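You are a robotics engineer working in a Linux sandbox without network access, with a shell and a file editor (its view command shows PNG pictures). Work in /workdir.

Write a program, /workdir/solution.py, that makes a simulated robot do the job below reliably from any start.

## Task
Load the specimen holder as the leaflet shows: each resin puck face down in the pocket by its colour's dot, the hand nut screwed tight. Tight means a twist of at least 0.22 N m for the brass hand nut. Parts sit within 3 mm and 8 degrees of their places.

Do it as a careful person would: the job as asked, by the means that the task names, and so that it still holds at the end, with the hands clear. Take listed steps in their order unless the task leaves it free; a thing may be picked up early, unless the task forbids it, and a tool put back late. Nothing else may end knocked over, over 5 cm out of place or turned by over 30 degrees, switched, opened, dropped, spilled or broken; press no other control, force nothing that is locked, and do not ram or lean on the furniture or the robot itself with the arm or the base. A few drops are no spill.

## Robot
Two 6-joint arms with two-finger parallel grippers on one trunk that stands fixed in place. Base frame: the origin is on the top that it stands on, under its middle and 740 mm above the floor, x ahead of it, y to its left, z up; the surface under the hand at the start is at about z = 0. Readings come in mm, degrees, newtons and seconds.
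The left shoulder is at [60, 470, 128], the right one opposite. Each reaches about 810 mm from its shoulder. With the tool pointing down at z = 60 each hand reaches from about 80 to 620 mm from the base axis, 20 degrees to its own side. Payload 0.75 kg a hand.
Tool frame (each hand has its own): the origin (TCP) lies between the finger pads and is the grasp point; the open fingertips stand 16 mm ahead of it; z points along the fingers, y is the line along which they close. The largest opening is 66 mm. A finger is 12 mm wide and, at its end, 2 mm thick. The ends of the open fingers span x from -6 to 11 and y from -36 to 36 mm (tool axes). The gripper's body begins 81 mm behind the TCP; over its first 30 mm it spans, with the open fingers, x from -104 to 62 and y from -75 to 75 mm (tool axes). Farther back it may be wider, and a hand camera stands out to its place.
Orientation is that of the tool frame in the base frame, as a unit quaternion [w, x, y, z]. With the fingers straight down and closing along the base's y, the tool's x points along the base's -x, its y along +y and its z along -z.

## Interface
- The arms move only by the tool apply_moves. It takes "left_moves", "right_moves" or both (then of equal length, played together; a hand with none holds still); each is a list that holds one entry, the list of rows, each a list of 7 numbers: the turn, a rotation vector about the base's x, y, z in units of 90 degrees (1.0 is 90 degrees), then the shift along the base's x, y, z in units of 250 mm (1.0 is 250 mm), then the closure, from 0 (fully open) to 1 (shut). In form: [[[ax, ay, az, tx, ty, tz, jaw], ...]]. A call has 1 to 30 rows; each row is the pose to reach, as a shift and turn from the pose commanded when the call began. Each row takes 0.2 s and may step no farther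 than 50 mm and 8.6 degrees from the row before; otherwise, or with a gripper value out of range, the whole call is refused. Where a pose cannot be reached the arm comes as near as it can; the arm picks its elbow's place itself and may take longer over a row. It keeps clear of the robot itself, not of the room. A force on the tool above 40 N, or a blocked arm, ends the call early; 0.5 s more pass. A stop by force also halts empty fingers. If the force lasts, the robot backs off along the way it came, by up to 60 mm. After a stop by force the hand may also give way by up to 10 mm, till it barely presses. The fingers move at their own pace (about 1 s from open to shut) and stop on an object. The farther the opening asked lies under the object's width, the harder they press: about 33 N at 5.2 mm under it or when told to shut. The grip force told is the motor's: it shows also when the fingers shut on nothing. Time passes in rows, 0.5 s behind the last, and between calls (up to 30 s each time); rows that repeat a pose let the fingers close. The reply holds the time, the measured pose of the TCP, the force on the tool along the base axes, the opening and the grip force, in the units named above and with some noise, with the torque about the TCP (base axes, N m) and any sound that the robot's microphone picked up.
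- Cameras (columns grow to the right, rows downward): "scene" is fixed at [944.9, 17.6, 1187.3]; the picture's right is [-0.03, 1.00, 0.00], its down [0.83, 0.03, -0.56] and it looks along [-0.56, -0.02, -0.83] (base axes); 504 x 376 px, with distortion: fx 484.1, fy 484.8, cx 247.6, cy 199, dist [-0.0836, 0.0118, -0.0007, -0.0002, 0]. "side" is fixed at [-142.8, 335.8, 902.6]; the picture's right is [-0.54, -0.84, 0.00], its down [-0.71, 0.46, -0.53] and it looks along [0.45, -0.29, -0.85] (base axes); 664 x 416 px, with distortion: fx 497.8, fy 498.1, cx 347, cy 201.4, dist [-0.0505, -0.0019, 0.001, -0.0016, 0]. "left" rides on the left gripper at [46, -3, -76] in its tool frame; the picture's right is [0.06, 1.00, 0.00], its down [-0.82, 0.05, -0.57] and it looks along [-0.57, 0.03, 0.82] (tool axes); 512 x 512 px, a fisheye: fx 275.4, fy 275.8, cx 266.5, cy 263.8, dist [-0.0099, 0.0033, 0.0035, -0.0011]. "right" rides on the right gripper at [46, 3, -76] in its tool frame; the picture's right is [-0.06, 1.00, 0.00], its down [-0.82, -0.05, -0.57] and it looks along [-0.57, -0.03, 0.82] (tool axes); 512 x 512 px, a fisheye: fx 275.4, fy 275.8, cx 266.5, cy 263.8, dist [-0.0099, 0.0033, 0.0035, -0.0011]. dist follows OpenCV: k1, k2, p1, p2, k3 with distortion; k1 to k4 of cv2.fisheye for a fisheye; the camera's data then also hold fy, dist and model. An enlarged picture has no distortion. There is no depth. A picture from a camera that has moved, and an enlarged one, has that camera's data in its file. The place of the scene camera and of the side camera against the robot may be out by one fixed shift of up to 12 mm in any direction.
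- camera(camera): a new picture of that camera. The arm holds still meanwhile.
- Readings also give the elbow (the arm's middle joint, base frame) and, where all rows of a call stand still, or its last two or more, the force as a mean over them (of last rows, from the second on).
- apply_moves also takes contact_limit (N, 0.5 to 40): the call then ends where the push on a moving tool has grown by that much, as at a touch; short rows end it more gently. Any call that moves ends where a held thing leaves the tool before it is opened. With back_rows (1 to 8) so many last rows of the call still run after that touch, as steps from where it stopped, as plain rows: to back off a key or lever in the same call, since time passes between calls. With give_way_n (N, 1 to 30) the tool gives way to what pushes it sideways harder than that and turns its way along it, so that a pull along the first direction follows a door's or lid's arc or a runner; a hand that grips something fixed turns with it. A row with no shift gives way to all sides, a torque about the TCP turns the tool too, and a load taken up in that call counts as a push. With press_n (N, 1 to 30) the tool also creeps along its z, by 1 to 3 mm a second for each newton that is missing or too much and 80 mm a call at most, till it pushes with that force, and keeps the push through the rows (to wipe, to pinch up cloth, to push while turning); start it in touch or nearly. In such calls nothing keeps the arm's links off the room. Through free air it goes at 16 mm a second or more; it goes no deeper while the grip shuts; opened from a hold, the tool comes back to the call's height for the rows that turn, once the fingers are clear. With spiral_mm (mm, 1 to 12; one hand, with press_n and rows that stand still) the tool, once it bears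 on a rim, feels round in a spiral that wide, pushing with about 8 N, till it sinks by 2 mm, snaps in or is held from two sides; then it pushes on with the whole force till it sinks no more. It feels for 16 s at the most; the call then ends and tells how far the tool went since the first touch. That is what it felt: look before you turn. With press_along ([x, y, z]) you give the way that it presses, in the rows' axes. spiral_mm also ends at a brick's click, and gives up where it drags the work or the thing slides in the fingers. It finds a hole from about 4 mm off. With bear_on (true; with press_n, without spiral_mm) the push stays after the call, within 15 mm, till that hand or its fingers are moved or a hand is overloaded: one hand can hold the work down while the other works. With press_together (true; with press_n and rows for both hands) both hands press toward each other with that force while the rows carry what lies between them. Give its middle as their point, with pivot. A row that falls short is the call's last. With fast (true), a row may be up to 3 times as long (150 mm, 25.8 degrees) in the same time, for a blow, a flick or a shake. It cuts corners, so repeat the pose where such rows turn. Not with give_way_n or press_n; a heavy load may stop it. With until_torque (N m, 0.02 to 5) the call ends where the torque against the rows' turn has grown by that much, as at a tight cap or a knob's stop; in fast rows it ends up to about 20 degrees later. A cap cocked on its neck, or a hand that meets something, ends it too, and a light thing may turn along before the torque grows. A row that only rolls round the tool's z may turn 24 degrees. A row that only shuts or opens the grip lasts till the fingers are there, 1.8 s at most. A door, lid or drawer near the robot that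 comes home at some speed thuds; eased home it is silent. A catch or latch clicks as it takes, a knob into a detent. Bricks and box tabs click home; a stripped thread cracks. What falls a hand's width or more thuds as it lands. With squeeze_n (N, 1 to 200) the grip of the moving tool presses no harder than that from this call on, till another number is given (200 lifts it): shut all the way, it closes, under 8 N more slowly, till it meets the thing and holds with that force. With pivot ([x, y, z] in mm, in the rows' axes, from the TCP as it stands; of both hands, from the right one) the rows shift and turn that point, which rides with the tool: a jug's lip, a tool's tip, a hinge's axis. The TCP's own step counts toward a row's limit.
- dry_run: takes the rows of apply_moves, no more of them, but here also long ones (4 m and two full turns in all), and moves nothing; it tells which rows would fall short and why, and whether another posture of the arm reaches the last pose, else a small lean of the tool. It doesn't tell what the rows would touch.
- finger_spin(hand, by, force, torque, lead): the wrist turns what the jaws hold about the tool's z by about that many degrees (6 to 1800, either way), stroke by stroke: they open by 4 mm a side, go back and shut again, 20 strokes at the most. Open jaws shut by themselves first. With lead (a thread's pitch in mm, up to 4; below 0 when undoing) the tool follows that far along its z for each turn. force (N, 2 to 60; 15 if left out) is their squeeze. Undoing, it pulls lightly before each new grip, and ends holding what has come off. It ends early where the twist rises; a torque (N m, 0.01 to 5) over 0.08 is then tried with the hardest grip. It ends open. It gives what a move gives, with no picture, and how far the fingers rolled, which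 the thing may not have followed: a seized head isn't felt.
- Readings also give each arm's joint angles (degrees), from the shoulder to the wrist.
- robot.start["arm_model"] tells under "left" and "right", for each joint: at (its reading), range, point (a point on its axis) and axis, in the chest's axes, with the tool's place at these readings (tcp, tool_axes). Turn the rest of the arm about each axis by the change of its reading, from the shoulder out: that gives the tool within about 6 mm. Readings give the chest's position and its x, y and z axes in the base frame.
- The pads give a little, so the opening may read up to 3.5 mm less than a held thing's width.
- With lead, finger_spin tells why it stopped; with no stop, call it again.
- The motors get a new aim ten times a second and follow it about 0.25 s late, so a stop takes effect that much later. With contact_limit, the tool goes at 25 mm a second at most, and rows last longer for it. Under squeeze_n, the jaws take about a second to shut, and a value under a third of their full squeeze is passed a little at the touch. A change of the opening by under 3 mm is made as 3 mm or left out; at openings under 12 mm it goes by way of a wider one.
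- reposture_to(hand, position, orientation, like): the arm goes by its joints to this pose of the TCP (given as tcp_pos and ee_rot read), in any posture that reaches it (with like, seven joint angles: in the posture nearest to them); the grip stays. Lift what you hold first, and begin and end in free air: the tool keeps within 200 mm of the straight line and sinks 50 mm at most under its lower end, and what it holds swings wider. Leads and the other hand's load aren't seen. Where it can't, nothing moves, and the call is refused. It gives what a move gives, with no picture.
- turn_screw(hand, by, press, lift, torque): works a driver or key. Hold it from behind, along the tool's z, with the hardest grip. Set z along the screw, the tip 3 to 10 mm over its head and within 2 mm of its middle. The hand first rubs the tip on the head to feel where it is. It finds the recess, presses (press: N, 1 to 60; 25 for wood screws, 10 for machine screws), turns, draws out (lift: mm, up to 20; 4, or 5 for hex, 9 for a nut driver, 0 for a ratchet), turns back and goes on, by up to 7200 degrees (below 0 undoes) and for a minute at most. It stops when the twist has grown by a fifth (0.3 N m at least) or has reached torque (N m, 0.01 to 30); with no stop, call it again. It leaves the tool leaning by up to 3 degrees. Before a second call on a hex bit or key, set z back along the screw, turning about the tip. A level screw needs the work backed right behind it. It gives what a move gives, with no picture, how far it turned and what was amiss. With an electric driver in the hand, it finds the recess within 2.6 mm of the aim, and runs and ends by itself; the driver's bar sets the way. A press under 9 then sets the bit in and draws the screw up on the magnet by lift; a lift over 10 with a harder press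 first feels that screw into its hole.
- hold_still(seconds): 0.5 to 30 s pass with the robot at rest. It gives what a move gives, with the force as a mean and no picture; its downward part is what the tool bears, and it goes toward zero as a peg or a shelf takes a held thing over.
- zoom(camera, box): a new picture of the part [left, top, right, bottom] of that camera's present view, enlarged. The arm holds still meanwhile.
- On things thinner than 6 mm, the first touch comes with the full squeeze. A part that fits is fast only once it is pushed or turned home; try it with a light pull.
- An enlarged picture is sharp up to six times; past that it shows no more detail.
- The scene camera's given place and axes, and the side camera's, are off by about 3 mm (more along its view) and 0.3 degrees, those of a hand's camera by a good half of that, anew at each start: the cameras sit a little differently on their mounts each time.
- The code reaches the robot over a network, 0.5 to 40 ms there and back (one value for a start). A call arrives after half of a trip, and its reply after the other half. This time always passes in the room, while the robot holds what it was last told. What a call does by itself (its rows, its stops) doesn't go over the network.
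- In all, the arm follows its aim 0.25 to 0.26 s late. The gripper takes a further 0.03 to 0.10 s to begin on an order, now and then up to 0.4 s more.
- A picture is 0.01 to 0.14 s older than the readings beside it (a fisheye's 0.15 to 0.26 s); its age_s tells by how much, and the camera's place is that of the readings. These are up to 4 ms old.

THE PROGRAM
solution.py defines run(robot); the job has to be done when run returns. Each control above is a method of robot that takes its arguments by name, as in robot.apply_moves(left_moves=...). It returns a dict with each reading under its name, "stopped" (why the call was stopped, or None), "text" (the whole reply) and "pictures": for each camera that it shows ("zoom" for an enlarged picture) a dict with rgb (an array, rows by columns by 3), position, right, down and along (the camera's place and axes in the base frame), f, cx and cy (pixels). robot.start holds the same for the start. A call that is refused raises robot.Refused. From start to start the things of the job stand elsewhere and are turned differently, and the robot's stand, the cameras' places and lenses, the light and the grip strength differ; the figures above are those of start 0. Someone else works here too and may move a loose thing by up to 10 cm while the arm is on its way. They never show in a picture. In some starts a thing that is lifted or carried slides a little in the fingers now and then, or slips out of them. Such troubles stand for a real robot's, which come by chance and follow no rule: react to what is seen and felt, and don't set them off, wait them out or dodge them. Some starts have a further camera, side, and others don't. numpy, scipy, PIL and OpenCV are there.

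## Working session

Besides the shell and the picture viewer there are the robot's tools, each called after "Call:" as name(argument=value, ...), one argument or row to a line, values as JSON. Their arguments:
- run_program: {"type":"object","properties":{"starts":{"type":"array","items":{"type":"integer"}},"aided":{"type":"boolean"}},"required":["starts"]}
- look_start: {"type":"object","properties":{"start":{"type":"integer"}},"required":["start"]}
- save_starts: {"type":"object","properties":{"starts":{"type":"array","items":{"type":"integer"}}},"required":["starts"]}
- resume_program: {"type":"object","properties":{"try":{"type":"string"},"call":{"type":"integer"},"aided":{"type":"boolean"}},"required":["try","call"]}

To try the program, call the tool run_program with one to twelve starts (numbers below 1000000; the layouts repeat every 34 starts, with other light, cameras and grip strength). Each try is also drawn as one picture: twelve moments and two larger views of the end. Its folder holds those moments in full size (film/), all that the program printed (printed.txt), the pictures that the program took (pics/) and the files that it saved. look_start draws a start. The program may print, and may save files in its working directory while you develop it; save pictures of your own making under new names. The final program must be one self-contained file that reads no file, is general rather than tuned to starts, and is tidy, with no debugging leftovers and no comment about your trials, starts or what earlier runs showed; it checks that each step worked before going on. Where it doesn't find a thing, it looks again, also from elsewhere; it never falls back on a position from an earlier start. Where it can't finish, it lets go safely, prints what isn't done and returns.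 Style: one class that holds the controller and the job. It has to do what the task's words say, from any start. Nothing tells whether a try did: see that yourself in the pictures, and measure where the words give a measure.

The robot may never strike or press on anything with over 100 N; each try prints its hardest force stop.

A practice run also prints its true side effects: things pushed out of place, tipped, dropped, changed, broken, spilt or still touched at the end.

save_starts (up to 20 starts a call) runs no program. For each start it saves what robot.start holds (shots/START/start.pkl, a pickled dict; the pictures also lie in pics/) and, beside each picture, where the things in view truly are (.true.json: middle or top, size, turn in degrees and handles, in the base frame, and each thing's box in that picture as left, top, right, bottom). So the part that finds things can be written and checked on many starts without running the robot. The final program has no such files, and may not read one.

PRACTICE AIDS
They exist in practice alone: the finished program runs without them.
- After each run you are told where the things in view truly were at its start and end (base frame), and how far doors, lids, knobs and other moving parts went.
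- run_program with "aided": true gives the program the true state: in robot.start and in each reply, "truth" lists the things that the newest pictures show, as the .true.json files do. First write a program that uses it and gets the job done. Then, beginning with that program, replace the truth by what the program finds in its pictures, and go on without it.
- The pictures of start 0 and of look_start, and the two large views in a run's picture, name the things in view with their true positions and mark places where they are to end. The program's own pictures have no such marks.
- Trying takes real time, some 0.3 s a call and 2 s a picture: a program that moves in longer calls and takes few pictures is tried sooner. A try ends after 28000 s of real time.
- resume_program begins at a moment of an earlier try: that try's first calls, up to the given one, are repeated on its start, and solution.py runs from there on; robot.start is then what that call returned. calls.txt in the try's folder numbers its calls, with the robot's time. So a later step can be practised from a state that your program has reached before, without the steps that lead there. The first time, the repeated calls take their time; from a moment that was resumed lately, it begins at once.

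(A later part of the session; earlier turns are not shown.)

Call:
run_program(
  starts=[1,4,5,6,9,10,11,19,22,29,31,33],
)

```text
start 1: the program ran to its end; ended at 74 s after 38 calls; force stops 0; side effects: none; picture: runs/010_start1/film.png
truly, at the start (base frame, mm): levelling plate middle [305.0, -10.0, 38.0], turned -90.0 degrees; silver pocket disc middle [379.0, 191.0, 30.0], turned 4.0 degrees; brass drive pin middle [356.0, 343.0, 20.0], turned 33.0 degrees; brass drive pin middle [375.0, 312.0, 29.0], turned -90.0 degrees; brass drive pin middle [320.0, 312.0, 29.0], turned -90.0 degrees; red resin puck middle [243.0, -256.0, 30.0], turned -97.0 degrees; yellow resin puck middle [243.0, 157.0, 30.0], turned -90.0 degrees; green resin puck middle [209.0, 353.0, 12.0], turned 77.0 degrees; blue resin puck middle [257.0, -115.0, 15.0], turned -6.0 degrees; black resin puck middle [251.0, 244.0, 30.0], turned -45.0 degrees; white resin puck middle [236.0, -344.0, 30.0], turned 30.0 degrees; blue pressure plate middle [375.0, -245.0, 28.0], turned -97.0 degrees; brass hand nut middle [330.0, -389.0, 17.0], turned -36.0 degrees; grey specimen holder board middle [335.0, 225.0, 9.0], turned -90.0 degrees; beige specimen holder board middle [334.0, -268.0, 9.0], turned -97.0 degrees; specimen holder leaflet middle [600.0, 4.0, 133.0], turned -90.0 degrees
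truly, at the end (base frame, mm): levelling plate middle [305.0, -10.0, 38.0], turned -90.0 degrees; silver pocket disc middle [379.0, 191.0, 30.0], turned 4.0 degrees; brass drive pin middle [356.0, 343.0, 20.0], turned 33.0 degrees; brass drive pin middle [375.0, 312.0, 29.0], turned -90.0 degrees; brass drive pin middle [320.0, 312.0, 29.0], turned -90.0 degrees; red resin puck middle [243.0, -256.0, 30.0], turned -97.0 degrees; yellow resin puck middle [243.0, 157.0, 30.0], turned -90.0 degrees; green resin puck middle [209.0, 353.0, 12.0], turned 77.0 degrees; blue resin puck middle [257.0, -115.0, 15.0], turned -6.0 degrees; black resin puck middle [251.0, 244.0, 30.0], turned -45.0 degrees; white resin puck middle [236.0, -344.0, 30.0], turned 30.0 degrees; blue pressure plate middle [375.0, -245.0, 28.0], turned -97.0 degrees; brass hand nut middle [330.0, -389.0, 17.0], turned -36.0 degrees; beige specimen holder board middle [334.0, -268.0, 9.0], turned -97.0 degrees; grey specimen holder board middle [335.0, 225.0, 9.0], turned -90.0 degrees; yellow polishing cloth middle [101.0, -733.0, 19.0], its own corners [[45.0, -735.0, 1.0], [100.0, -815.0, 1.0], [151.0, -812.0, 5.0], [90.0, -594.0, 1.0]], 27% lying open

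start 4: the program ran to its end; ended at 74 s after 38 calls; force stops 0; side effects: none; picture: runs/010_start4/film.png
truly, at the start (base frame, mm): levelling plate middle [309.0, -20.0, 38.0], turned -92.0 degrees; silver pocket disc middle [337.0, 189.0, 30.0], turned -92.0 degrees; brass drive pin middle [285.0, 329.0, 29.0], turned -30.0 degrees; brass drive pin middle [349.0, 342.0, 20.0], turned -99.0 degrees; brass drive pin middle [288.0, 301.0, 29.0], turned -92.0 degrees; red resin puck middle [258.0, -257.0, 30.0], turned -91.0 degrees; yellow resin puck middle [208.0, 125.0, 30.0], turned 63.0 degrees; green resin puck middle [226.0, 370.0, 15.0], turned 1.0 degrees; blue resin puck middle [266.0, -155.0, 30.0], turned 152.0 degrees; black resin puck middle [219.0, 243.0, 30.0], turned -146.0 degrees; white resin puck middle [227.0, -354.0, 30.0], turned -49.0 degrees; blue pressure plate middle [388.0, -231.0, 28.0], turned -91.0 degrees; brass hand nut middle [389.0, -353.0, 26.0], turned -177.0 degrees; grey specimen holder board middle [300.0, 214.0, 9.0], turned -92.0 degrees; beige specimen holder board middle [350.0, -258.0, 9.0], turned -91.0 degrees; specimen holder leaflet middle [590.0, -10.0, 133.0], turned -90.0 degrees
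truly, at the end (base frame, mm): levelling plate middle [309.0, -20.0, 38.0], turned -92.0 degrees; silver pocket disc middle [337.0, 189.0, 30.0], turned -92.0 degrees; brass drive pin middle [285.0, 329.0, 29.0], turned -30.0 degrees; brass drive pin middle [349.0, 342.0, 20.0], turned -99.0 degrees; brass drive pin middle [288.0, 301.0, 29.0], turned -92.0 degrees; red resin puck middle [258.0, -257.0, 30.0], turned -91.0 degrees; yellow resin puck middle [208.0, 125.0, 30.0], turned 63.0 degrees; green resin puck middle [226.0, 370.0, 15.0], turned 1.0 degrees; blue resin puck middle [266.0, -155.0, 30.0], turned 152.0 degrees; black resin puck middle [219.0, 243.0, 30.0], turned -146.0 degrees; white resin puck middle [227.0, -354.0, 30.0], turned -49.0 degrees; blue pressure plate middle [388.0, -231.0, 28.0], turned -91.0 degrees; brass hand nut middle [389.0, -353.0, 26.0], turned -177.0 degrees; beige specimen holder board middle [350.0, -258.0, 9.0], turned -91.0 degrees; grey specimen holder board middle [300.0, 214.0, 9.0], turned -92.0 degrees; yellow polishing cloth middle [100.0, -733.0, 19.0], its own corners [[45.0, -735.0, 1.0], [100.0, -815.0, 1.0], [151.0, -812.0, 5.0], [89.0, -594.0, 1.0]], 27% lying open

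start 5: the program ran to its end; ended at 74 s after 38 calls; force stops 0; side effects: none; picture: runs/010_start5/film.png
truly, at the start (base frame, mm): levelling plate middle [352.0, 1.0, 38.0], turned 177.0 degrees; silver pocket disc middle [373.0, 201.0, 30.0], turned -90.0 degrees; brass drive pin middle [430.0, 312.0, 29.0], turned -90.0 degrees; brass drive pin middle [375.0, 312.0, 29.0], turned -90.0 degrees; brass drive pin middle [394.0, 367.0, 6.0], turned -1.0 degrees; red resin puck middle [262.0, -231.0, 30.0], turned 6.0 degrees; yellow resin puck middle [232.0, 158.0, 30.0], turned 0.0 degrees; green resin puck middle [174.0, 258.0, 12.0], turned -46.0 degrees; blue resin puck middle [256.0, -101.0, 15.0], turned -178.0 degrees; black resin puck middle [239.0, 209.0, 30.0], turned -154.0 degrees; white resin puck middle [255.0, -317.0, 30.0], turned -85.0 degrees; blue pressure plate middle [376.0, -210.0, 28.0], turned -85.0 degrees; brass hand nut middle [381.0, -333.0, 26.0], turned -108.0 degrees; grey specimen holder board middle [335.0, 225.0, 9.0], turned -90.0 degrees; beige specimen holder board middle [340.0, -241.0, 9.0], turned -85.0 degrees; specimen holder leaflet middle [594.0, -16.0, 133.0], turned -91.0 degrees
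truly, at the end (base frame, mm): levelling plate middle [352.0, 1.0, 38.0], turned 177.0 degrees; silver pocket disc middle [373.0, 201.0, 30.0], turned -90.0 degrees; brass drive pin middle [430.0, 312.0, 29.0], turned -90.0 degrees; brass drive pin middle [375.0, 312.0, 29.0], turned -90.0 degrees; brass drive pin middle [394.0, 367.0, 6.0], turned -1.0 degrees; red resin puck middle [262.0, -231.0, 30.0], turned 6.0 degrees; yellow resin puck middle [232.0, 158.0, 30.0], turned 0.0 degrees; green resin puck middle [174.0, 258.0, 12.0], turned -46.0 degrees; blue resin puck middle [256.0, -101.0, 15.0], turned -178.0 degrees; black resin puck middle [239.0, 209.0, 30.0], turned -154.0 degrees; white resin puck middle [255.0, -317.0, 30.0], turned -85.0 degrees; blue pressure plate middle [376.0, -210.0, 28.0], turned -85.0 degrees; brass hand nut middle [381.0, -333.0, 26.0], turned -108.0 degrees; beige specimen holder board middle [340.0, -241.0, 9.0], turned -85.0 degrees; grey specimen holder board middle [335.0, 225.0, 9.0], turned -90.0 degrees; yellow polishing cloth middle [100.0, -733.0, 19.0], its own corners [[45.0, -735.0, 1.0], [100.0, -815.0, 1.0], [151.0, -812.0, 5.0], [89.0, -594.0, 1.0]], 27% lying open

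start 6: the program ran to its end; ended at 214 s after 116 calls; force stops 0; side effects: none; picture: runs/010_start6/film.png
truly, at the start (base frame, mm): levelling plate middle [307.0, -29.0, 38.0], turned -88.0 degrees; silver pocket disc middle [354.0, 171.0, 30.0], turned -89.0 degrees; brass drive pin middle [410.0, 301.0, 29.0], turned -83.0 degrees; brass drive pin middle [434.0, 345.0, 20.0], turned 179.0 degrees; brass drive pin middle [288.0, 335.0, 6.0], turned 7.0 degrees; red resin puck middle [246.0, -249.0, 30.0], turned -92.0 degrees; yellow resin puck middle [244.0, 124.0, 30.0], turned -83.0 degrees; green resin puck middle [233.0, 363.0, 12.0], turned -49.0 degrees; blue resin puck middle [249.0, -181.0, 30.0], turned -92.0 degrees; black resin puck middle [235.0, 192.0, 30.0], turned -83.0 degrees; white resin puck middle [237.0, -322.0, 30.0], turned -83.0 degrees; blue pressure plate middle [377.0, -226.0, 28.0], turned -92.0 degrees; brass hand nut middle [358.0, -374.0, 17.0], turned -169.0 degrees; grey specimen holder board middle [327.0, 203.0, 9.0], turned -83.0 degrees; beige specimen holder board middle [338.0, -252.0, 9.0], turned -92.0 degrees; specimen holder leaflet middle [587.0, 1.0, 133.0], turned -92.0 degrees
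truly, at the end (base frame, mm): levelling plate middle [307.0, -29.0, 38.0], turned -88.0 degrees; silver pocket disc middle [354.0, 171.0, 30.0], turned -89.0 degrees; brass drive pin middle [410.0, 301.0, 29.0], turned -83.0 degrees; brass drive pin middle [434.0, 345.0, 20.0], turned 179.0 degrees; brass drive pin middle [288.0, 335.0, 6.0], turned 7.0 degrees; red resin puck middle [246.0, -249.0, 30.0], turned -92.0 degrees; yellow resin puck middle [244.0, 124.0, 30.0], turned -83.0 degrees; green resin puck middle [233.0, 363.0, 12.0], turned -49.0 degrees; blue resin puck middle [249.0, -181.0, 30.0], turned -92.0 degrees; black resin puck middle [235.0, 192.0, 30.0], turned -83.0 degrees; white resin puck middle [237.0, -322.0, 30.0], turned -83.0 degrees; blue pressure plate middle [377.0, -226.0, 28.0], turned -92.0 degrees; brass hand nut middle [358.0, -374.0, 17.0], turned -169.0 degrees; beige specimen holder board middle [338.0, -252.0, 9.0], turned -92.0 degrees; grey specimen holder board middle [327.0, 203.0, 9.0], turned -83.0 degrees; yellow polishing cloth middle [101.0, -733.0, 19.0], its own corners [[45.0, -735.0, 1.0], [100.0, -815.0, 1.0], [151.0, -812.0, 5.0], [90.0, -594.0, 1.0]], 27% lying open

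start 9: the program ran to its end; ended at 215 s after 117 calls; force stops 0; side effects: none; picture: runs/010_start9/film.png
truly, at the start (base frame, mm): levelling plate middle [253.0, -1.0, 38.0], turned -3.0 degrees; silver pocket disc middle [379.0, 183.0, 30.0], turned -2.0 degrees; brass drive pin middle [387.0, 343.0, 20.0], turned 120.0 degrees; brass drive pin middle [375.0, 312.0, 29.0], turned -90.0 degrees; brass drive pin middle [320.0, 312.0, 29.0], turned -90.0 degrees; red resin puck middle [264.0, -265.0, 30.0], turned -164.0 degrees; yellow resin puck middle [237.0, 136.0, 30.0], turned -111.0 degrees; green resin puck middle [222.0, 319.0, 30.0], turned -59.0 degrees; blue resin puck middle [243.0, -199.0, 30.0], turned -90.0 degrees; black resin puck middle [237.0, 217.0, 30.0], turned -4.0 degrees; white resin puck middle [242.0, -335.0, 30.0], turned -90.0 degrees; blue pressure plate middle [372.0, -240.0, 28.0], turned -90.0 degrees; brass hand nut middle [366.0, -398.0, 17.0], turned -156.0 degrees; grey specimen holder board middle [335.0, 225.0, 9.0], turned -90.0 degrees; beige specimen holder board middle [334.0, -268.0, 9.0], turned -90.0 degrees; specimen holder leaflet middle [587.0, -19.0, 133.0], turned -92.0 degrees
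truly, at the end (base frame, mm): levelling plate middle [253.0, -1.0, 38.0], turned -3.0 degrees; silver pocket disc middle [379.0, 183.0, 30.0], turned -2.0 degrees; brass drive pin middle [387.0, 343.0, 20.0], turned 120.0 degrees; brass drive pin middle [375.0, 312.0, 29.0], turned -90.0 degrees; brass drive pin middle [320.0, 312.0, 29.0], turned -90.0 degrees; red resin puck middle [264.0, -265.0, 30.0], turned -164.0 degrees; yellow resin puck middle [237.0, 136.0, 30.0], turned -111.0 degrees; green resin puck middle [222.0, 319.0, 30.0], turned -59.0 degrees; blue resin puck middle [243.0, -199.0, 30.0], turned -90.0 degrees; black resin puck middle [237.0, 217.0, 30.0], turned -4.0 degrees; white resin puck middle [242.0, -335.0, 30.0], turned -90.0 degrees; blue pressure plate middle [372.0, -240.0, 28.0], turned -90.0 degrees; brass hand nut middle [366.0, -398.0, 17.0], turned -156.0 degrees; beige specimen holder board middle [334.0, -268.0, 9.0], turned -90.0 degrees; grey specimen holder board middle [335.0, 225.0, 9.0], turned -90.0 degrees; yellow polishing cloth middle [101.0, -733.0, 19.0], its own corners [[45.0, -735.0, 1.0], [100.0, -815.0, 1.0], [151.0, -812.0, 5.0], [90.0, -594.0, 1.0]], 27% lying open

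start 10: the program ran to its end; ended at 72 s after 38 calls; force stops 0; side effects: none; picture: runs/010_start10/film.png
truly, at the start (base frame, mm): levelling plate middle [315.0, -55.0, 38.0], turned -88.0 degrees; silver pocket disc middle [373.0, 151.0, 30.0], turned -90.0 degrees; brass drive pin middle [430.0, 262.0, 29.0], turned -90.0 degrees; brass drive pin middle [424.0, 315.0, 20.0], turned -102.0 degrees; brass drive pin middle [284.0, 317.0, 6.0], turned -180.0 degrees; red resin puck middle [241.0, -289.0, 30.0], turned -178.0 degrees; yellow resin puck middle [243.0, 107.0, 30.0], turned -90.0 degrees; green resin puck middle [193.0, 294.0, 12.0], turned 88.0 degrees; blue resin puck middle [256.0, -176.0, 15.0], turned -1.0 degrees; black resin puck middle [243.0, 175.0, 30.0], turned -90.0 degrees; white resin puck middle [239.0, -372.0, 30.0], turned -90.0 degrees; blue pressure plate middle [368.0, -275.0, 28.0], turned -90.0 degrees; brass hand nut middle [435.0, -404.0, 26.0], turned -7.0 degrees; grey specimen holder board middle [335.0, 175.0, 9.0], turned -90.0 degrees; specimen holder leaflet middle [581.0, -128.0, 133.0], turned -88.0 degrees; beige specimen holder board middle [331.0, -303.0, 9.0], turned -90.0 degrees
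truly, at the end (base frame, mm): levelling plate middle [315.0, -55.0, 38.0], turned -88.0 degrees; silver pocket disc middle [373.0, 151.0, 30.0], turned -90.0 degrees; brass drive pin middle [430.0, 262.0, 29.0], turned -90.0 degrees; brass drive pin middle [424.0, 315.0, 20.0], turned -102.0 degrees; brass drive pin middle [284.0, 317.0, 6.0], turned -180.0 degrees; red resin puck middle [241.0, -289.0, 30.0], turned -178.0 degrees; yellow resin puck middle [243.0, 107.0, 30.0], turned -90.0 degrees; green resin puck middle [193.0, 294.0, 12.0], turned 88.0 degrees; blue resin puck middle [256.0, -176.0, 15.0], turned -1.0 degrees; black resin puck middle [243.0, 175.0, 30.0], turned -90.0 degrees; white resin puck middle [239.0, -372.0, 30.0], turned -90.0 degrees; blue pressure plate middle [368.0, -275.0, 28.0], turned -90.0 degrees; brass hand nut middle [435.0, -404.0, 26.0], turned -7.0 degrees; beige specimen holder board middle [331.0, -303.0, 9.0], turned -90.0 degrees; grey specimen holder board middle [335.0, 175.0, 9.0], turned -90.0 degrees; yellow polishing cloth middle [100.0, -783.0, 19.0], its own corners [[45.0, -785.0, 1.0], [100.0, -865.0, 1.0], [151.0, -862.0, 5.0], [89.0, -644.0, 1.0]], 27% lying open

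start 11: the program ran to its end; ended at 72 s after 38 calls; force stops 0; side effects: none; picture: runs/010_start11/film.png
truly, at the start (base frame, mm): levelling plate middle [301.0, -17.0, 38.0], turned -97.0 degrees; silver pocket disc middle [373.0, 201.0, 30.0], turned -90.0 degrees; brass drive pin middle [430.0, 312.0, 29.0], turned -90.0 degrees; brass drive pin middle [468.0, 334.0, 20.0], turned -68.0 degrees; brass drive pin middle [275.0, 344.0, 20.0], turned 158.0 degrees; red resin puck middle [246.0, -256.0, 30.0], turned -121.0 degrees; yellow resin puck middle [188.0, 80.0, 15.0], turned 32.0 degrees; green resin puck middle [227.0, 354.0, 12.0], turned 60.0 degrees; blue resin puck middle [243.0, -205.0, 30.0], turned -88.0 degrees; black resin puck middle [260.0, 239.0, 30.0], turned -35.0 degrees; white resin puck middle [243.0, -360.0, 30.0], turned -127.0 degrees; blue pressure plate middle [374.0, -240.0, 28.0], turned -88.0 degrees; brass hand nut middle [374.0, -391.0, 17.0], turned 2.0 degrees; grey specimen holder board middle [335.0, 225.0, 9.0], turned -90.0 degrees; beige specimen holder board middle [338.0, -269.0, 9.0], turned -88.0 degrees; specimen holder leaflet middle [595.0, -135.0, 133.0], turned -89.0 degrees
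truly, at the end (base frame, mm): levelling plate middle [301.0, -17.0, 38.0], turned -97.0 degrees; silver pocket disc middle [373.0, 201.0, 30.0], turned -90.0 degrees; brass drive pin middle [430.0, 312.0, 29.0], turned -90.0 degrees; brass drive pin middle [468.0, 334.0, 20.0], turned -68.0 degrees; brass drive pin middle [275.0, 344.0, 20.0], turned 158.0 degrees; red resin puck middle [246.0, -256.0, 30.0], turned -121.0 degrees; yellow resin puck middle [188.0, 80.0, 15.0], turned 32.0 degrees; green resin puck middle [227.0, 354.0, 12.0], turned 60.0 degrees; blue resin puck middle [243.0, -205.0, 30.0], turned -88.0 degrees; black resin puck middle [260.0, 239.0, 30.0], turned -35.0 degrees; white resin puck middle [243.0, -360.0, 30.0], turned -127.0 degrees; blue pressure plate middle [374.0, -240.0, 28.0], turned -88.0 degrees; brass hand nut middle [374.0, -391.0, 17.0], turned 2.0 degrees; beige specimen holder board middle [338.0, -269.0, 9.0], turned -88.0 degrees; grey specimen holder board middle [335.0, 225.0, 9.0], turned -90.0 degrees; yellow polishing cloth middle [100.0, -733.0, 19.0], its own corners [[45.0, -735.0, 1.0], [100.0, -815.0, 1.0], [151.0, -812.0, 5.0], [89.0, -594.0, 1.0]], 27% lying open

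start 19: the program ran to its end; ended at 73 s after 38 calls; force stops 0; side effects: none; picture: runs/010_start19/film.png
truly, at the start (base frame, mm): levelling plate middle [357.0, -10.0, 38.0], turned -6.0 degrees; silver pocket disc middle [379.0, 191.0, 30.0], turned -92.0 degrees; brass drive pin middle [439.0, 301.0, 29.0], turned -92.0 degrees; brass drive pin middle [384.0, 302.0, 29.0], turned -92.0 degrees; brass drive pin middle [328.0, 344.0, 20.0], turned 146.0 degrees; red resin puck middle [240.0, -249.0, 30.0], turned -86.0 degrees; yellow resin puck middle [260.0, 119.0, 30.0], turned -24.0 degrees; green resin puck middle [215.0, 370.0, 12.0], turned 30.0 degrees; blue resin puck middle [244.0, -175.0, 30.0], turned 116.0 degrees; black resin puck middle [257.0, 200.0, 30.0], turned 162.0 degrees; white resin puck middle [245.0, -317.0, 30.0], turned -86.0 degrees; blue pressure plate middle [367.0, -211.0, 28.0], turned -86.0 degrees; brass hand nut middle [452.0, -354.0, 17.0], turned 175.0 degrees; beige specimen holder board middle [331.0, -242.0, 9.0], turned -86.0 degrees; grey specimen holder board middle [341.0, 217.0, 9.0], turned -92.0 degrees; specimen holder leaflet middle [598.0, 32.0, 133.0], turned -90.0 degrees
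truly, at the end (base frame, mm): levelling plate middle [357.0, -10.0, 38.0], turned -6.0 degrees; silver pocket disc middle [379.0, 191.0, 30.0], turned -92.0 degrees; brass drive pin middle [439.0, 301.0, 29.0], turned -92.0 degrees; brass drive pin middle [384.0, 302.0, 29.0], turned -92.0 degrees; brass drive pin middle [328.0, 344.0, 20.0], turned 146.0 degrees; red resin puck middle [240.0, -249.0, 30.0], turned -86.0 degrees; yellow resin puck middle [260.0, 119.0, 30.0], turned -24.0 degrees; green resin puck middle [215.0, 370.0, 12.0], turned 30.0 degrees; blue resin puck middle [244.0, -175.0, 30.0], turned 116.0 degrees; black resin puck middle [257.0, 200.0, 30.0], turned 162.0 degrees; white resin puck middle [245.0, -317.0, 30.0], turned -86.0 degrees; blue pressure plate middle [367.0, -211.0, 28.0], turned -86.0 degrees; brass hand nut middle [452.0, -354.0, 17.0], turned 175.0 degrees; beige specimen holder board middle [331.0, -242.0, 9.0], turned -86.0 degrees; grey specimen holder board middle [341.0, 217.0, 9.0], turned -92.0 degrees; yellow polishing cloth middle [100.0, -733.0, 19.0], its own corners [[45.0, -735.0, 1.0], [100.0, -815.0, 1.0], [151.0, -812.0, 5.0], [89.0, -594.0, 1.0]], 27% lying open

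start 22: the program ran to its end; ended at 72 s after 38 calls; force stops 0; side effects: none; picture: runs/010_start22/film.png
truly, at the start (base frame, mm): levelling plate middle [313.0, -19.0, 38.0], turned -95.0 degrees; silver pocket disc middle [382.0, 189.0, 30.0], turned 17.0 degrees; brass drive pin middle [465.0, 344.0, 20.0], turned 13.0 degrees; brass drive pin middle [375.0, 312.0, 29.0], turned -90.0 degrees; brass drive pin middle [320.0, 312.0, 29.0], turned -90.0 degrees; red resin puck middle [252.0, -283.0, 30.0], turned 139.0 degrees; yellow resin puck middle [208.0, 68.0, 15.0], turned 93.0 degrees; green resin puck middle [240.0, 319.0, 30.0], turned -20.0 degrees; blue resin puck middle [263.0, -186.0, 30.0], turned 82.0 degrees; black resin puck middle [243.0, 225.0, 30.0], turned -90.0 degrees; white resin puck middle [246.0, -340.0, 30.0], turned -90.0 degrees; blue pressure plate middle [387.0, -250.0, 28.0], turned -11.0 degrees; brass hand nut middle [403.0, -398.0, 18.0], turned 1.0 degrees; grey specimen holder board middle [335.0, 225.0, 9.0], turned -90.0 degrees; specimen holder leaflet middle [590.0, -10.0, 133.0], turned -90.0 degrees; beige specimen holder board middle [338.0, -273.0, 9.0], turned -90.0 degrees
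truly, at the end (base frame, mm): levelling plate middle [313.0, -19.0, 38.0], turned -95.0 degrees; silver pocket disc middle [382.0, 189.0, 30.0], turned 17.0 degrees; brass drive pin middle [465.0, 344.0, 20.0], turned 13.0 degrees; brass drive pin middle [375.0, 312.0, 29.0], turned -90.0 degrees; brass drive pin middle [320.0, 312.0, 29.0], turned -90.0 degrees; red resin puck middle [252.0, -283.0, 30.0], turned 139.0 degrees; yellow resin puck middle [208.0, 68.0, 15.0], turned 93.0 degrees; green resin puck middle [240.0, 319.0, 30.0], turned -20.0 degrees; blue resin puck middle [263.0, -186.0, 30.0], turned 82.0 degrees; black resin puck middle [243.0, 225.0, 30.0], turned -90.0 degrees; white resin puck middle [246.0, -340.0, 30.0], turned -90.0 degrees; blue pressure plate middle [387.0, -250.0, 28.0], turned -11.0 degrees; brass hand nut middle [403.0, -398.0, 18.0], turned 1.0 degrees; beige specimen holder board middle [338.0, -273.0, 9.0], turned -90.0 degrees; grey specimen holder board middle [335.0, 225.0, 9.0], turned -90.0 degrees; yellow polishing cloth middle [100.0, -733.0, 19.0], its own corners [[45.0, -735.0, 1.0], [100.0, -815.0, 1.0], [151.0, -812.0, 5.0], [89.0, -594.0, 1.0]], 27% lying open

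start 29: the program ran to its end; ended at 73 s after 38 calls; force stops 0; side effects: none; picture: runs/010_start29/film.png
truly, at the start (base frame, mm): levelling plate middle [308.0, -11.0, 38.0], turned -87.0 degrees; silver pocket disc middle [377.0, 210.0, 30.0], turned -177.0 degrees; brass drive pin middle [282.0, 366.0, 6.0], turned -5.0 degrees; brass drive pin middle [459.0, 343.0, 29.0], turned 11.0 degrees; brass drive pin middle [331.0, 314.0, 29.0], turned -90.0 degrees; red resin puck middle [255.0, -246.0, 30.0], turned -90.0 degrees; yellow resin puck middle [247.0, 122.0, 30.0], turned 123.0 degrees; green resin puck middle [186.0, 304.0, 15.0], turned -81.0 degrees; blue resin puck middle [276.0, -174.0, 30.0], turned -121.0 degrees; black resin puck middle [254.0, 228.0, 30.0], turned -90.0 degrees; white resin puck middle [191.0, -342.0, 15.0], turned -90.0 degrees; blue pressure plate middle [385.0, -219.0, 28.0], turned -90.0 degrees; brass hand nut middle [347.0, -333.0, 26.0], turned 106.0 degrees; grey specimen holder board middle [346.0, 227.0, 9.0], turned -90.0 degrees; specimen holder leaflet middle [589.0, 37.0, 133.0], turned -90.0 degrees; beige specimen holder board middle [347.0, -247.0, 9.0], turned -90.0 degrees
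truly, at the end (base frame, mm): levelling plate middle [308.0, -11.0, 38.0], turned -87.0 degrees; silver pocket disc middle [377.0, 210.0, 30.0], turned -177.0 degrees; brass drive pin middle [282.0, 366.0, 6.0], turned -5.0 degrees; brass drive pin middle [459.0, 343.0, 29.0], turned 11.0 degrees; brass drive pin middle [331.0, 314.0, 29.0], turned -90.0 degrees; red resin puck middle [255.0, -246.0, 30.0], turned -90.0 degrees; yellow resin puck middle [247.0, 122.0, 30.0], turned 123.0 degrees; green resin puck middle [186.0, 304.0, 15.0], turned -81.0 degrees; blue resin puck middle [276.0, -174.0, 30.0], turned -121.0 degrees; black resin puck middle [254.0, 228.0, 30.0], turned -90.0 degrees; white resin puck middle [191.0, -342.0, 15.0], turned -90.0 degrees; blue pressure plate middle [385.0, -219.0, 28.0], turned -90.0 degrees; brass hand nut middle [347.0, -333.0, 26.0], turned 106.0 degrees; beige specimen holder board middle [347.0, -247.0, 9.0], turned -90.0 degrees; grey specimen holder board middle [346.0, 227.0, 9.0], turned -90.0 degrees; yellow polishing cloth middle [100.0, -733.0, 19.0], its own corners [[45.0, -735.0, 1.0], [100.0, -815.0, 1.0], [151.0, -812.0, 5.0], [89.0, -594.0, 1.0]], 27% lying open

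start 31: the program ran to its end; ended at 73 s after 38 calls; force stops 0; side effects: none; picture: runs/010_start31/film.png
truly, at the start (base frame, mm): levelling plate middle [292.0, 11.0, 38.0], turned -92.0 degrees; silver pocket disc middle [371.0, 214.0, 30.0], turned -85.0 degrees; brass drive pin middle [418.0, 329.0, 29.0], turned -85.0 degrees; brass drive pin middle [363.0, 324.0, 29.0], turned -85.0 degrees; brass drive pin middle [308.0, 320.0, 29.0], turned -85.0 degrees; red resin puck middle [256.0, -229.0, 30.0], turned -90.0 degrees; yellow resin puck middle [245.0, 158.0, 30.0], turned -85.0 degrees; green resin puck middle [145.0, 287.0, 12.0], turned 78.0 degrees; blue resin puck middle [261.0, -87.0, 15.0], turned 179.0 degrees; black resin puck middle [239.0, 226.0, 30.0], turned -85.0 degrees; white resin puck middle [272.0, -283.0, 30.0], turned 67.0 degrees; blue pressure plate middle [386.0, -202.0, 28.0], turned -90.0 degrees; brass hand nut middle [455.0, -353.0, 17.0], turned 0.0 degrees; beige specimen holder board middle [348.0, -229.0, 9.0], turned -90.0 degrees; grey specimen holder board middle [331.0, 234.0, 9.0], turned -85.0 degrees; specimen holder leaflet middle [590.0, -10.0, 133.0], turned -90.0 degrees
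truly, at the end (base frame, mm): levelling plate middle [292.0, 11.0, 38.0], turned -92.0 degrees; silver pocket disc middle [371.0, 214.0, 30.0], turned -85.0 degrees; brass drive pin middle [418.0, 329.0, 29.0], turned -85.0 degrees; brass drive pin middle [363.0, 324.0, 29.0], turned -85.0 degrees; brass drive pin middle [308.0, 320.0, 29.0], turned -85.0 degrees; red resin puck middle [256.0, -229.0, 30.0], turned -90.0 degrees; yellow resin puck middle [245.0, 158.0, 30.0], turned -85.0 degrees; green resin puck middle [145.0, 287.0, 12.0], turned 78.0 degrees; blue resin puck middle [261.0, -87.0, 15.0], turned 179.0 degrees; black resin puck middle [239.0, 226.0, 30.0], turned -85.0 degrees; white resin puck middle [272.0, -283.0, 30.0], turned 67.0 degrees; blue pressure plate middle [386.0, -202.0, 28.0], turned -90.0 degrees; brass hand nut middle [455.0, -353.0, 17.0], turned 0.0 degrees; grey specimen holder board middle [331.0, 234.0, 9.0], turned -85.0 degrees; beige specimen holder board middle [348.0, -229.0, 9.0], turned -90.0 degrees; yellow polishing cloth middle [100.0, -733.0, 19.0], its own corners [[45.0, -735.0, 1.0], [100.0, -815.0, 1.0], [151.0, -812.0, 5.0], [89.0, -594.0, 1.0]], 27% lying open

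start 33: the program ran to its end; ended at 212 s after 118 calls; force stops 0; side effects: none; picture: runs/010_start33/film.png
truly, at the start (base frame, mm): levelling plate middle [275.0, -10.0, 38.0], turned -180.0 degrees; silver pocket disc middle [373.0, 201.0, 30.0], turned -90.0 degrees; brass drive pin middle [455.0, 366.0, 6.0], turned -1.0 degrees; brass drive pin middle [309.0, 339.0, 29.0], turned 113.0 degrees; brass drive pin middle [320.0, 312.0, 29.0], turned -90.0 degrees; red resin puck middle [239.0, -239.0, 30.0], turned -88.0 degrees; yellow resin puck middle [254.0, 120.0, 30.0], turned -1.0 degrees; green resin puck middle [187.0, 286.0, 12.0], turned 180.0 degrees; blue resin puck middle [250.0, -181.0, 30.0], turned -157.0 degrees; black resin puck middle [255.0, 204.0, 30.0], turned -180.0 degrees; white resin puck middle [218.0, -332.0, 30.0], turned -164.0 degrees; blue pressure plate middle [368.0, -206.0, 28.0], turned -88.0 degrees; brass hand nut middle [495.0, -336.0, 8.0], turned 11.0 degrees; beige specimen holder board middle [331.0, -235.0, 9.0], turned -88.0 degrees; grey specimen holder board middle [335.0, 225.0, 9.0], turned -90.0 degrees; specimen holder leaflet middle [583.0, 117.0, 133.0], turned -89.0 degrees
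truly, at the end (base frame, mm): levelling plate middle [226.0, -21.0, 38.0], turned -180.0 degrees; silver pocket disc middle [373.0, 201.0, 30.0], turned -90.0 degrees; brass drive pin middle [455.0, 366.0, 6.0], turned -1.0 degrees; brass drive pin middle [309.0, 339.0, 29.0], turned 113.0 degrees; brass drive pin middle [320.0, 312.0, 29.0], turned -90.0 degrees; red resin puck middle [239.0, -239.0, 30.0], turned -88.0 degrees; yellow resin puck middle [254.0, 120.0, 30.0], turned -1.0 degrees; green resin puck middle [187.0, 286.0, 12.0], turned 180.0 degrees; blue resin puck middle [250.0, -181.0, 30.0], turned -157.0 degrees; black resin puck middle [255.0, 204.0, 30.0], turned -180.0 degrees; white resin puck middle [218.0, -332.0, 30.0], turned -164.0 degrees; blue pressure plate middle [368.0, -206.0, 28.0], turned -88.0 degrees; brass hand nut middle [495.0, -336.0, 8.0], turned 11.0 degrees; beige specimen holder board middle [331.0, -235.0, 9.0], turned -88.0 degrees; grey specimen holder board middle [335.0, 225.0, 9.0], turned -90.0 degrees; yellow polishing cloth middle [100.0, -733.0, 19.0], its own corners [[45.0, -735.0, 1.0], [100.0, -815.0, 1.0], [151.0, -812.0, 5.0], [89.0, -594.0, 1.0]], 27% lying open
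```

```bash
cd /workdir; ls; ls src dev tools runs | head -150; wc -l src/*.py
```

```text
dev
pics
runs
shots
solution.py
src
start0
tools
v
dev:
__pycache__
base.py
calib.py
calib2.py
calib3.py
dims.py
off.py
prog.py
t1.py
t2.py
t3.py
vis.py
wrap.py

runs:
003_start1
004_start0
005_start0
006_start0
006_start15
006_start3
006_start8
007_start0
007_start2
007_start32
007_start33
007_start6
008_start0
008_start2
008_start21
008_start24
008_start29
008_start32
008_start7
009_start33
009_start7
009_start8
010_start1
010_start10
010_start11
010_start19
010_start22
010_start29
010_start31
010_start33
010_start4
010_start5
010_start6
010_start9

src:
a_geometry.py
b_shapes.py
c_pictures.py
d_class.py
e_fit.py
f_motion.py

tools:
__pycache__
build.py
mont.py
truth.py
  140 src/a_geometry.py
  109 src/b_shapes.py
  137 src/c_pictures.py
   79 src/d_class.py
  151 src/e_fit.py
   92 src/f_motion.py
  708 total
```

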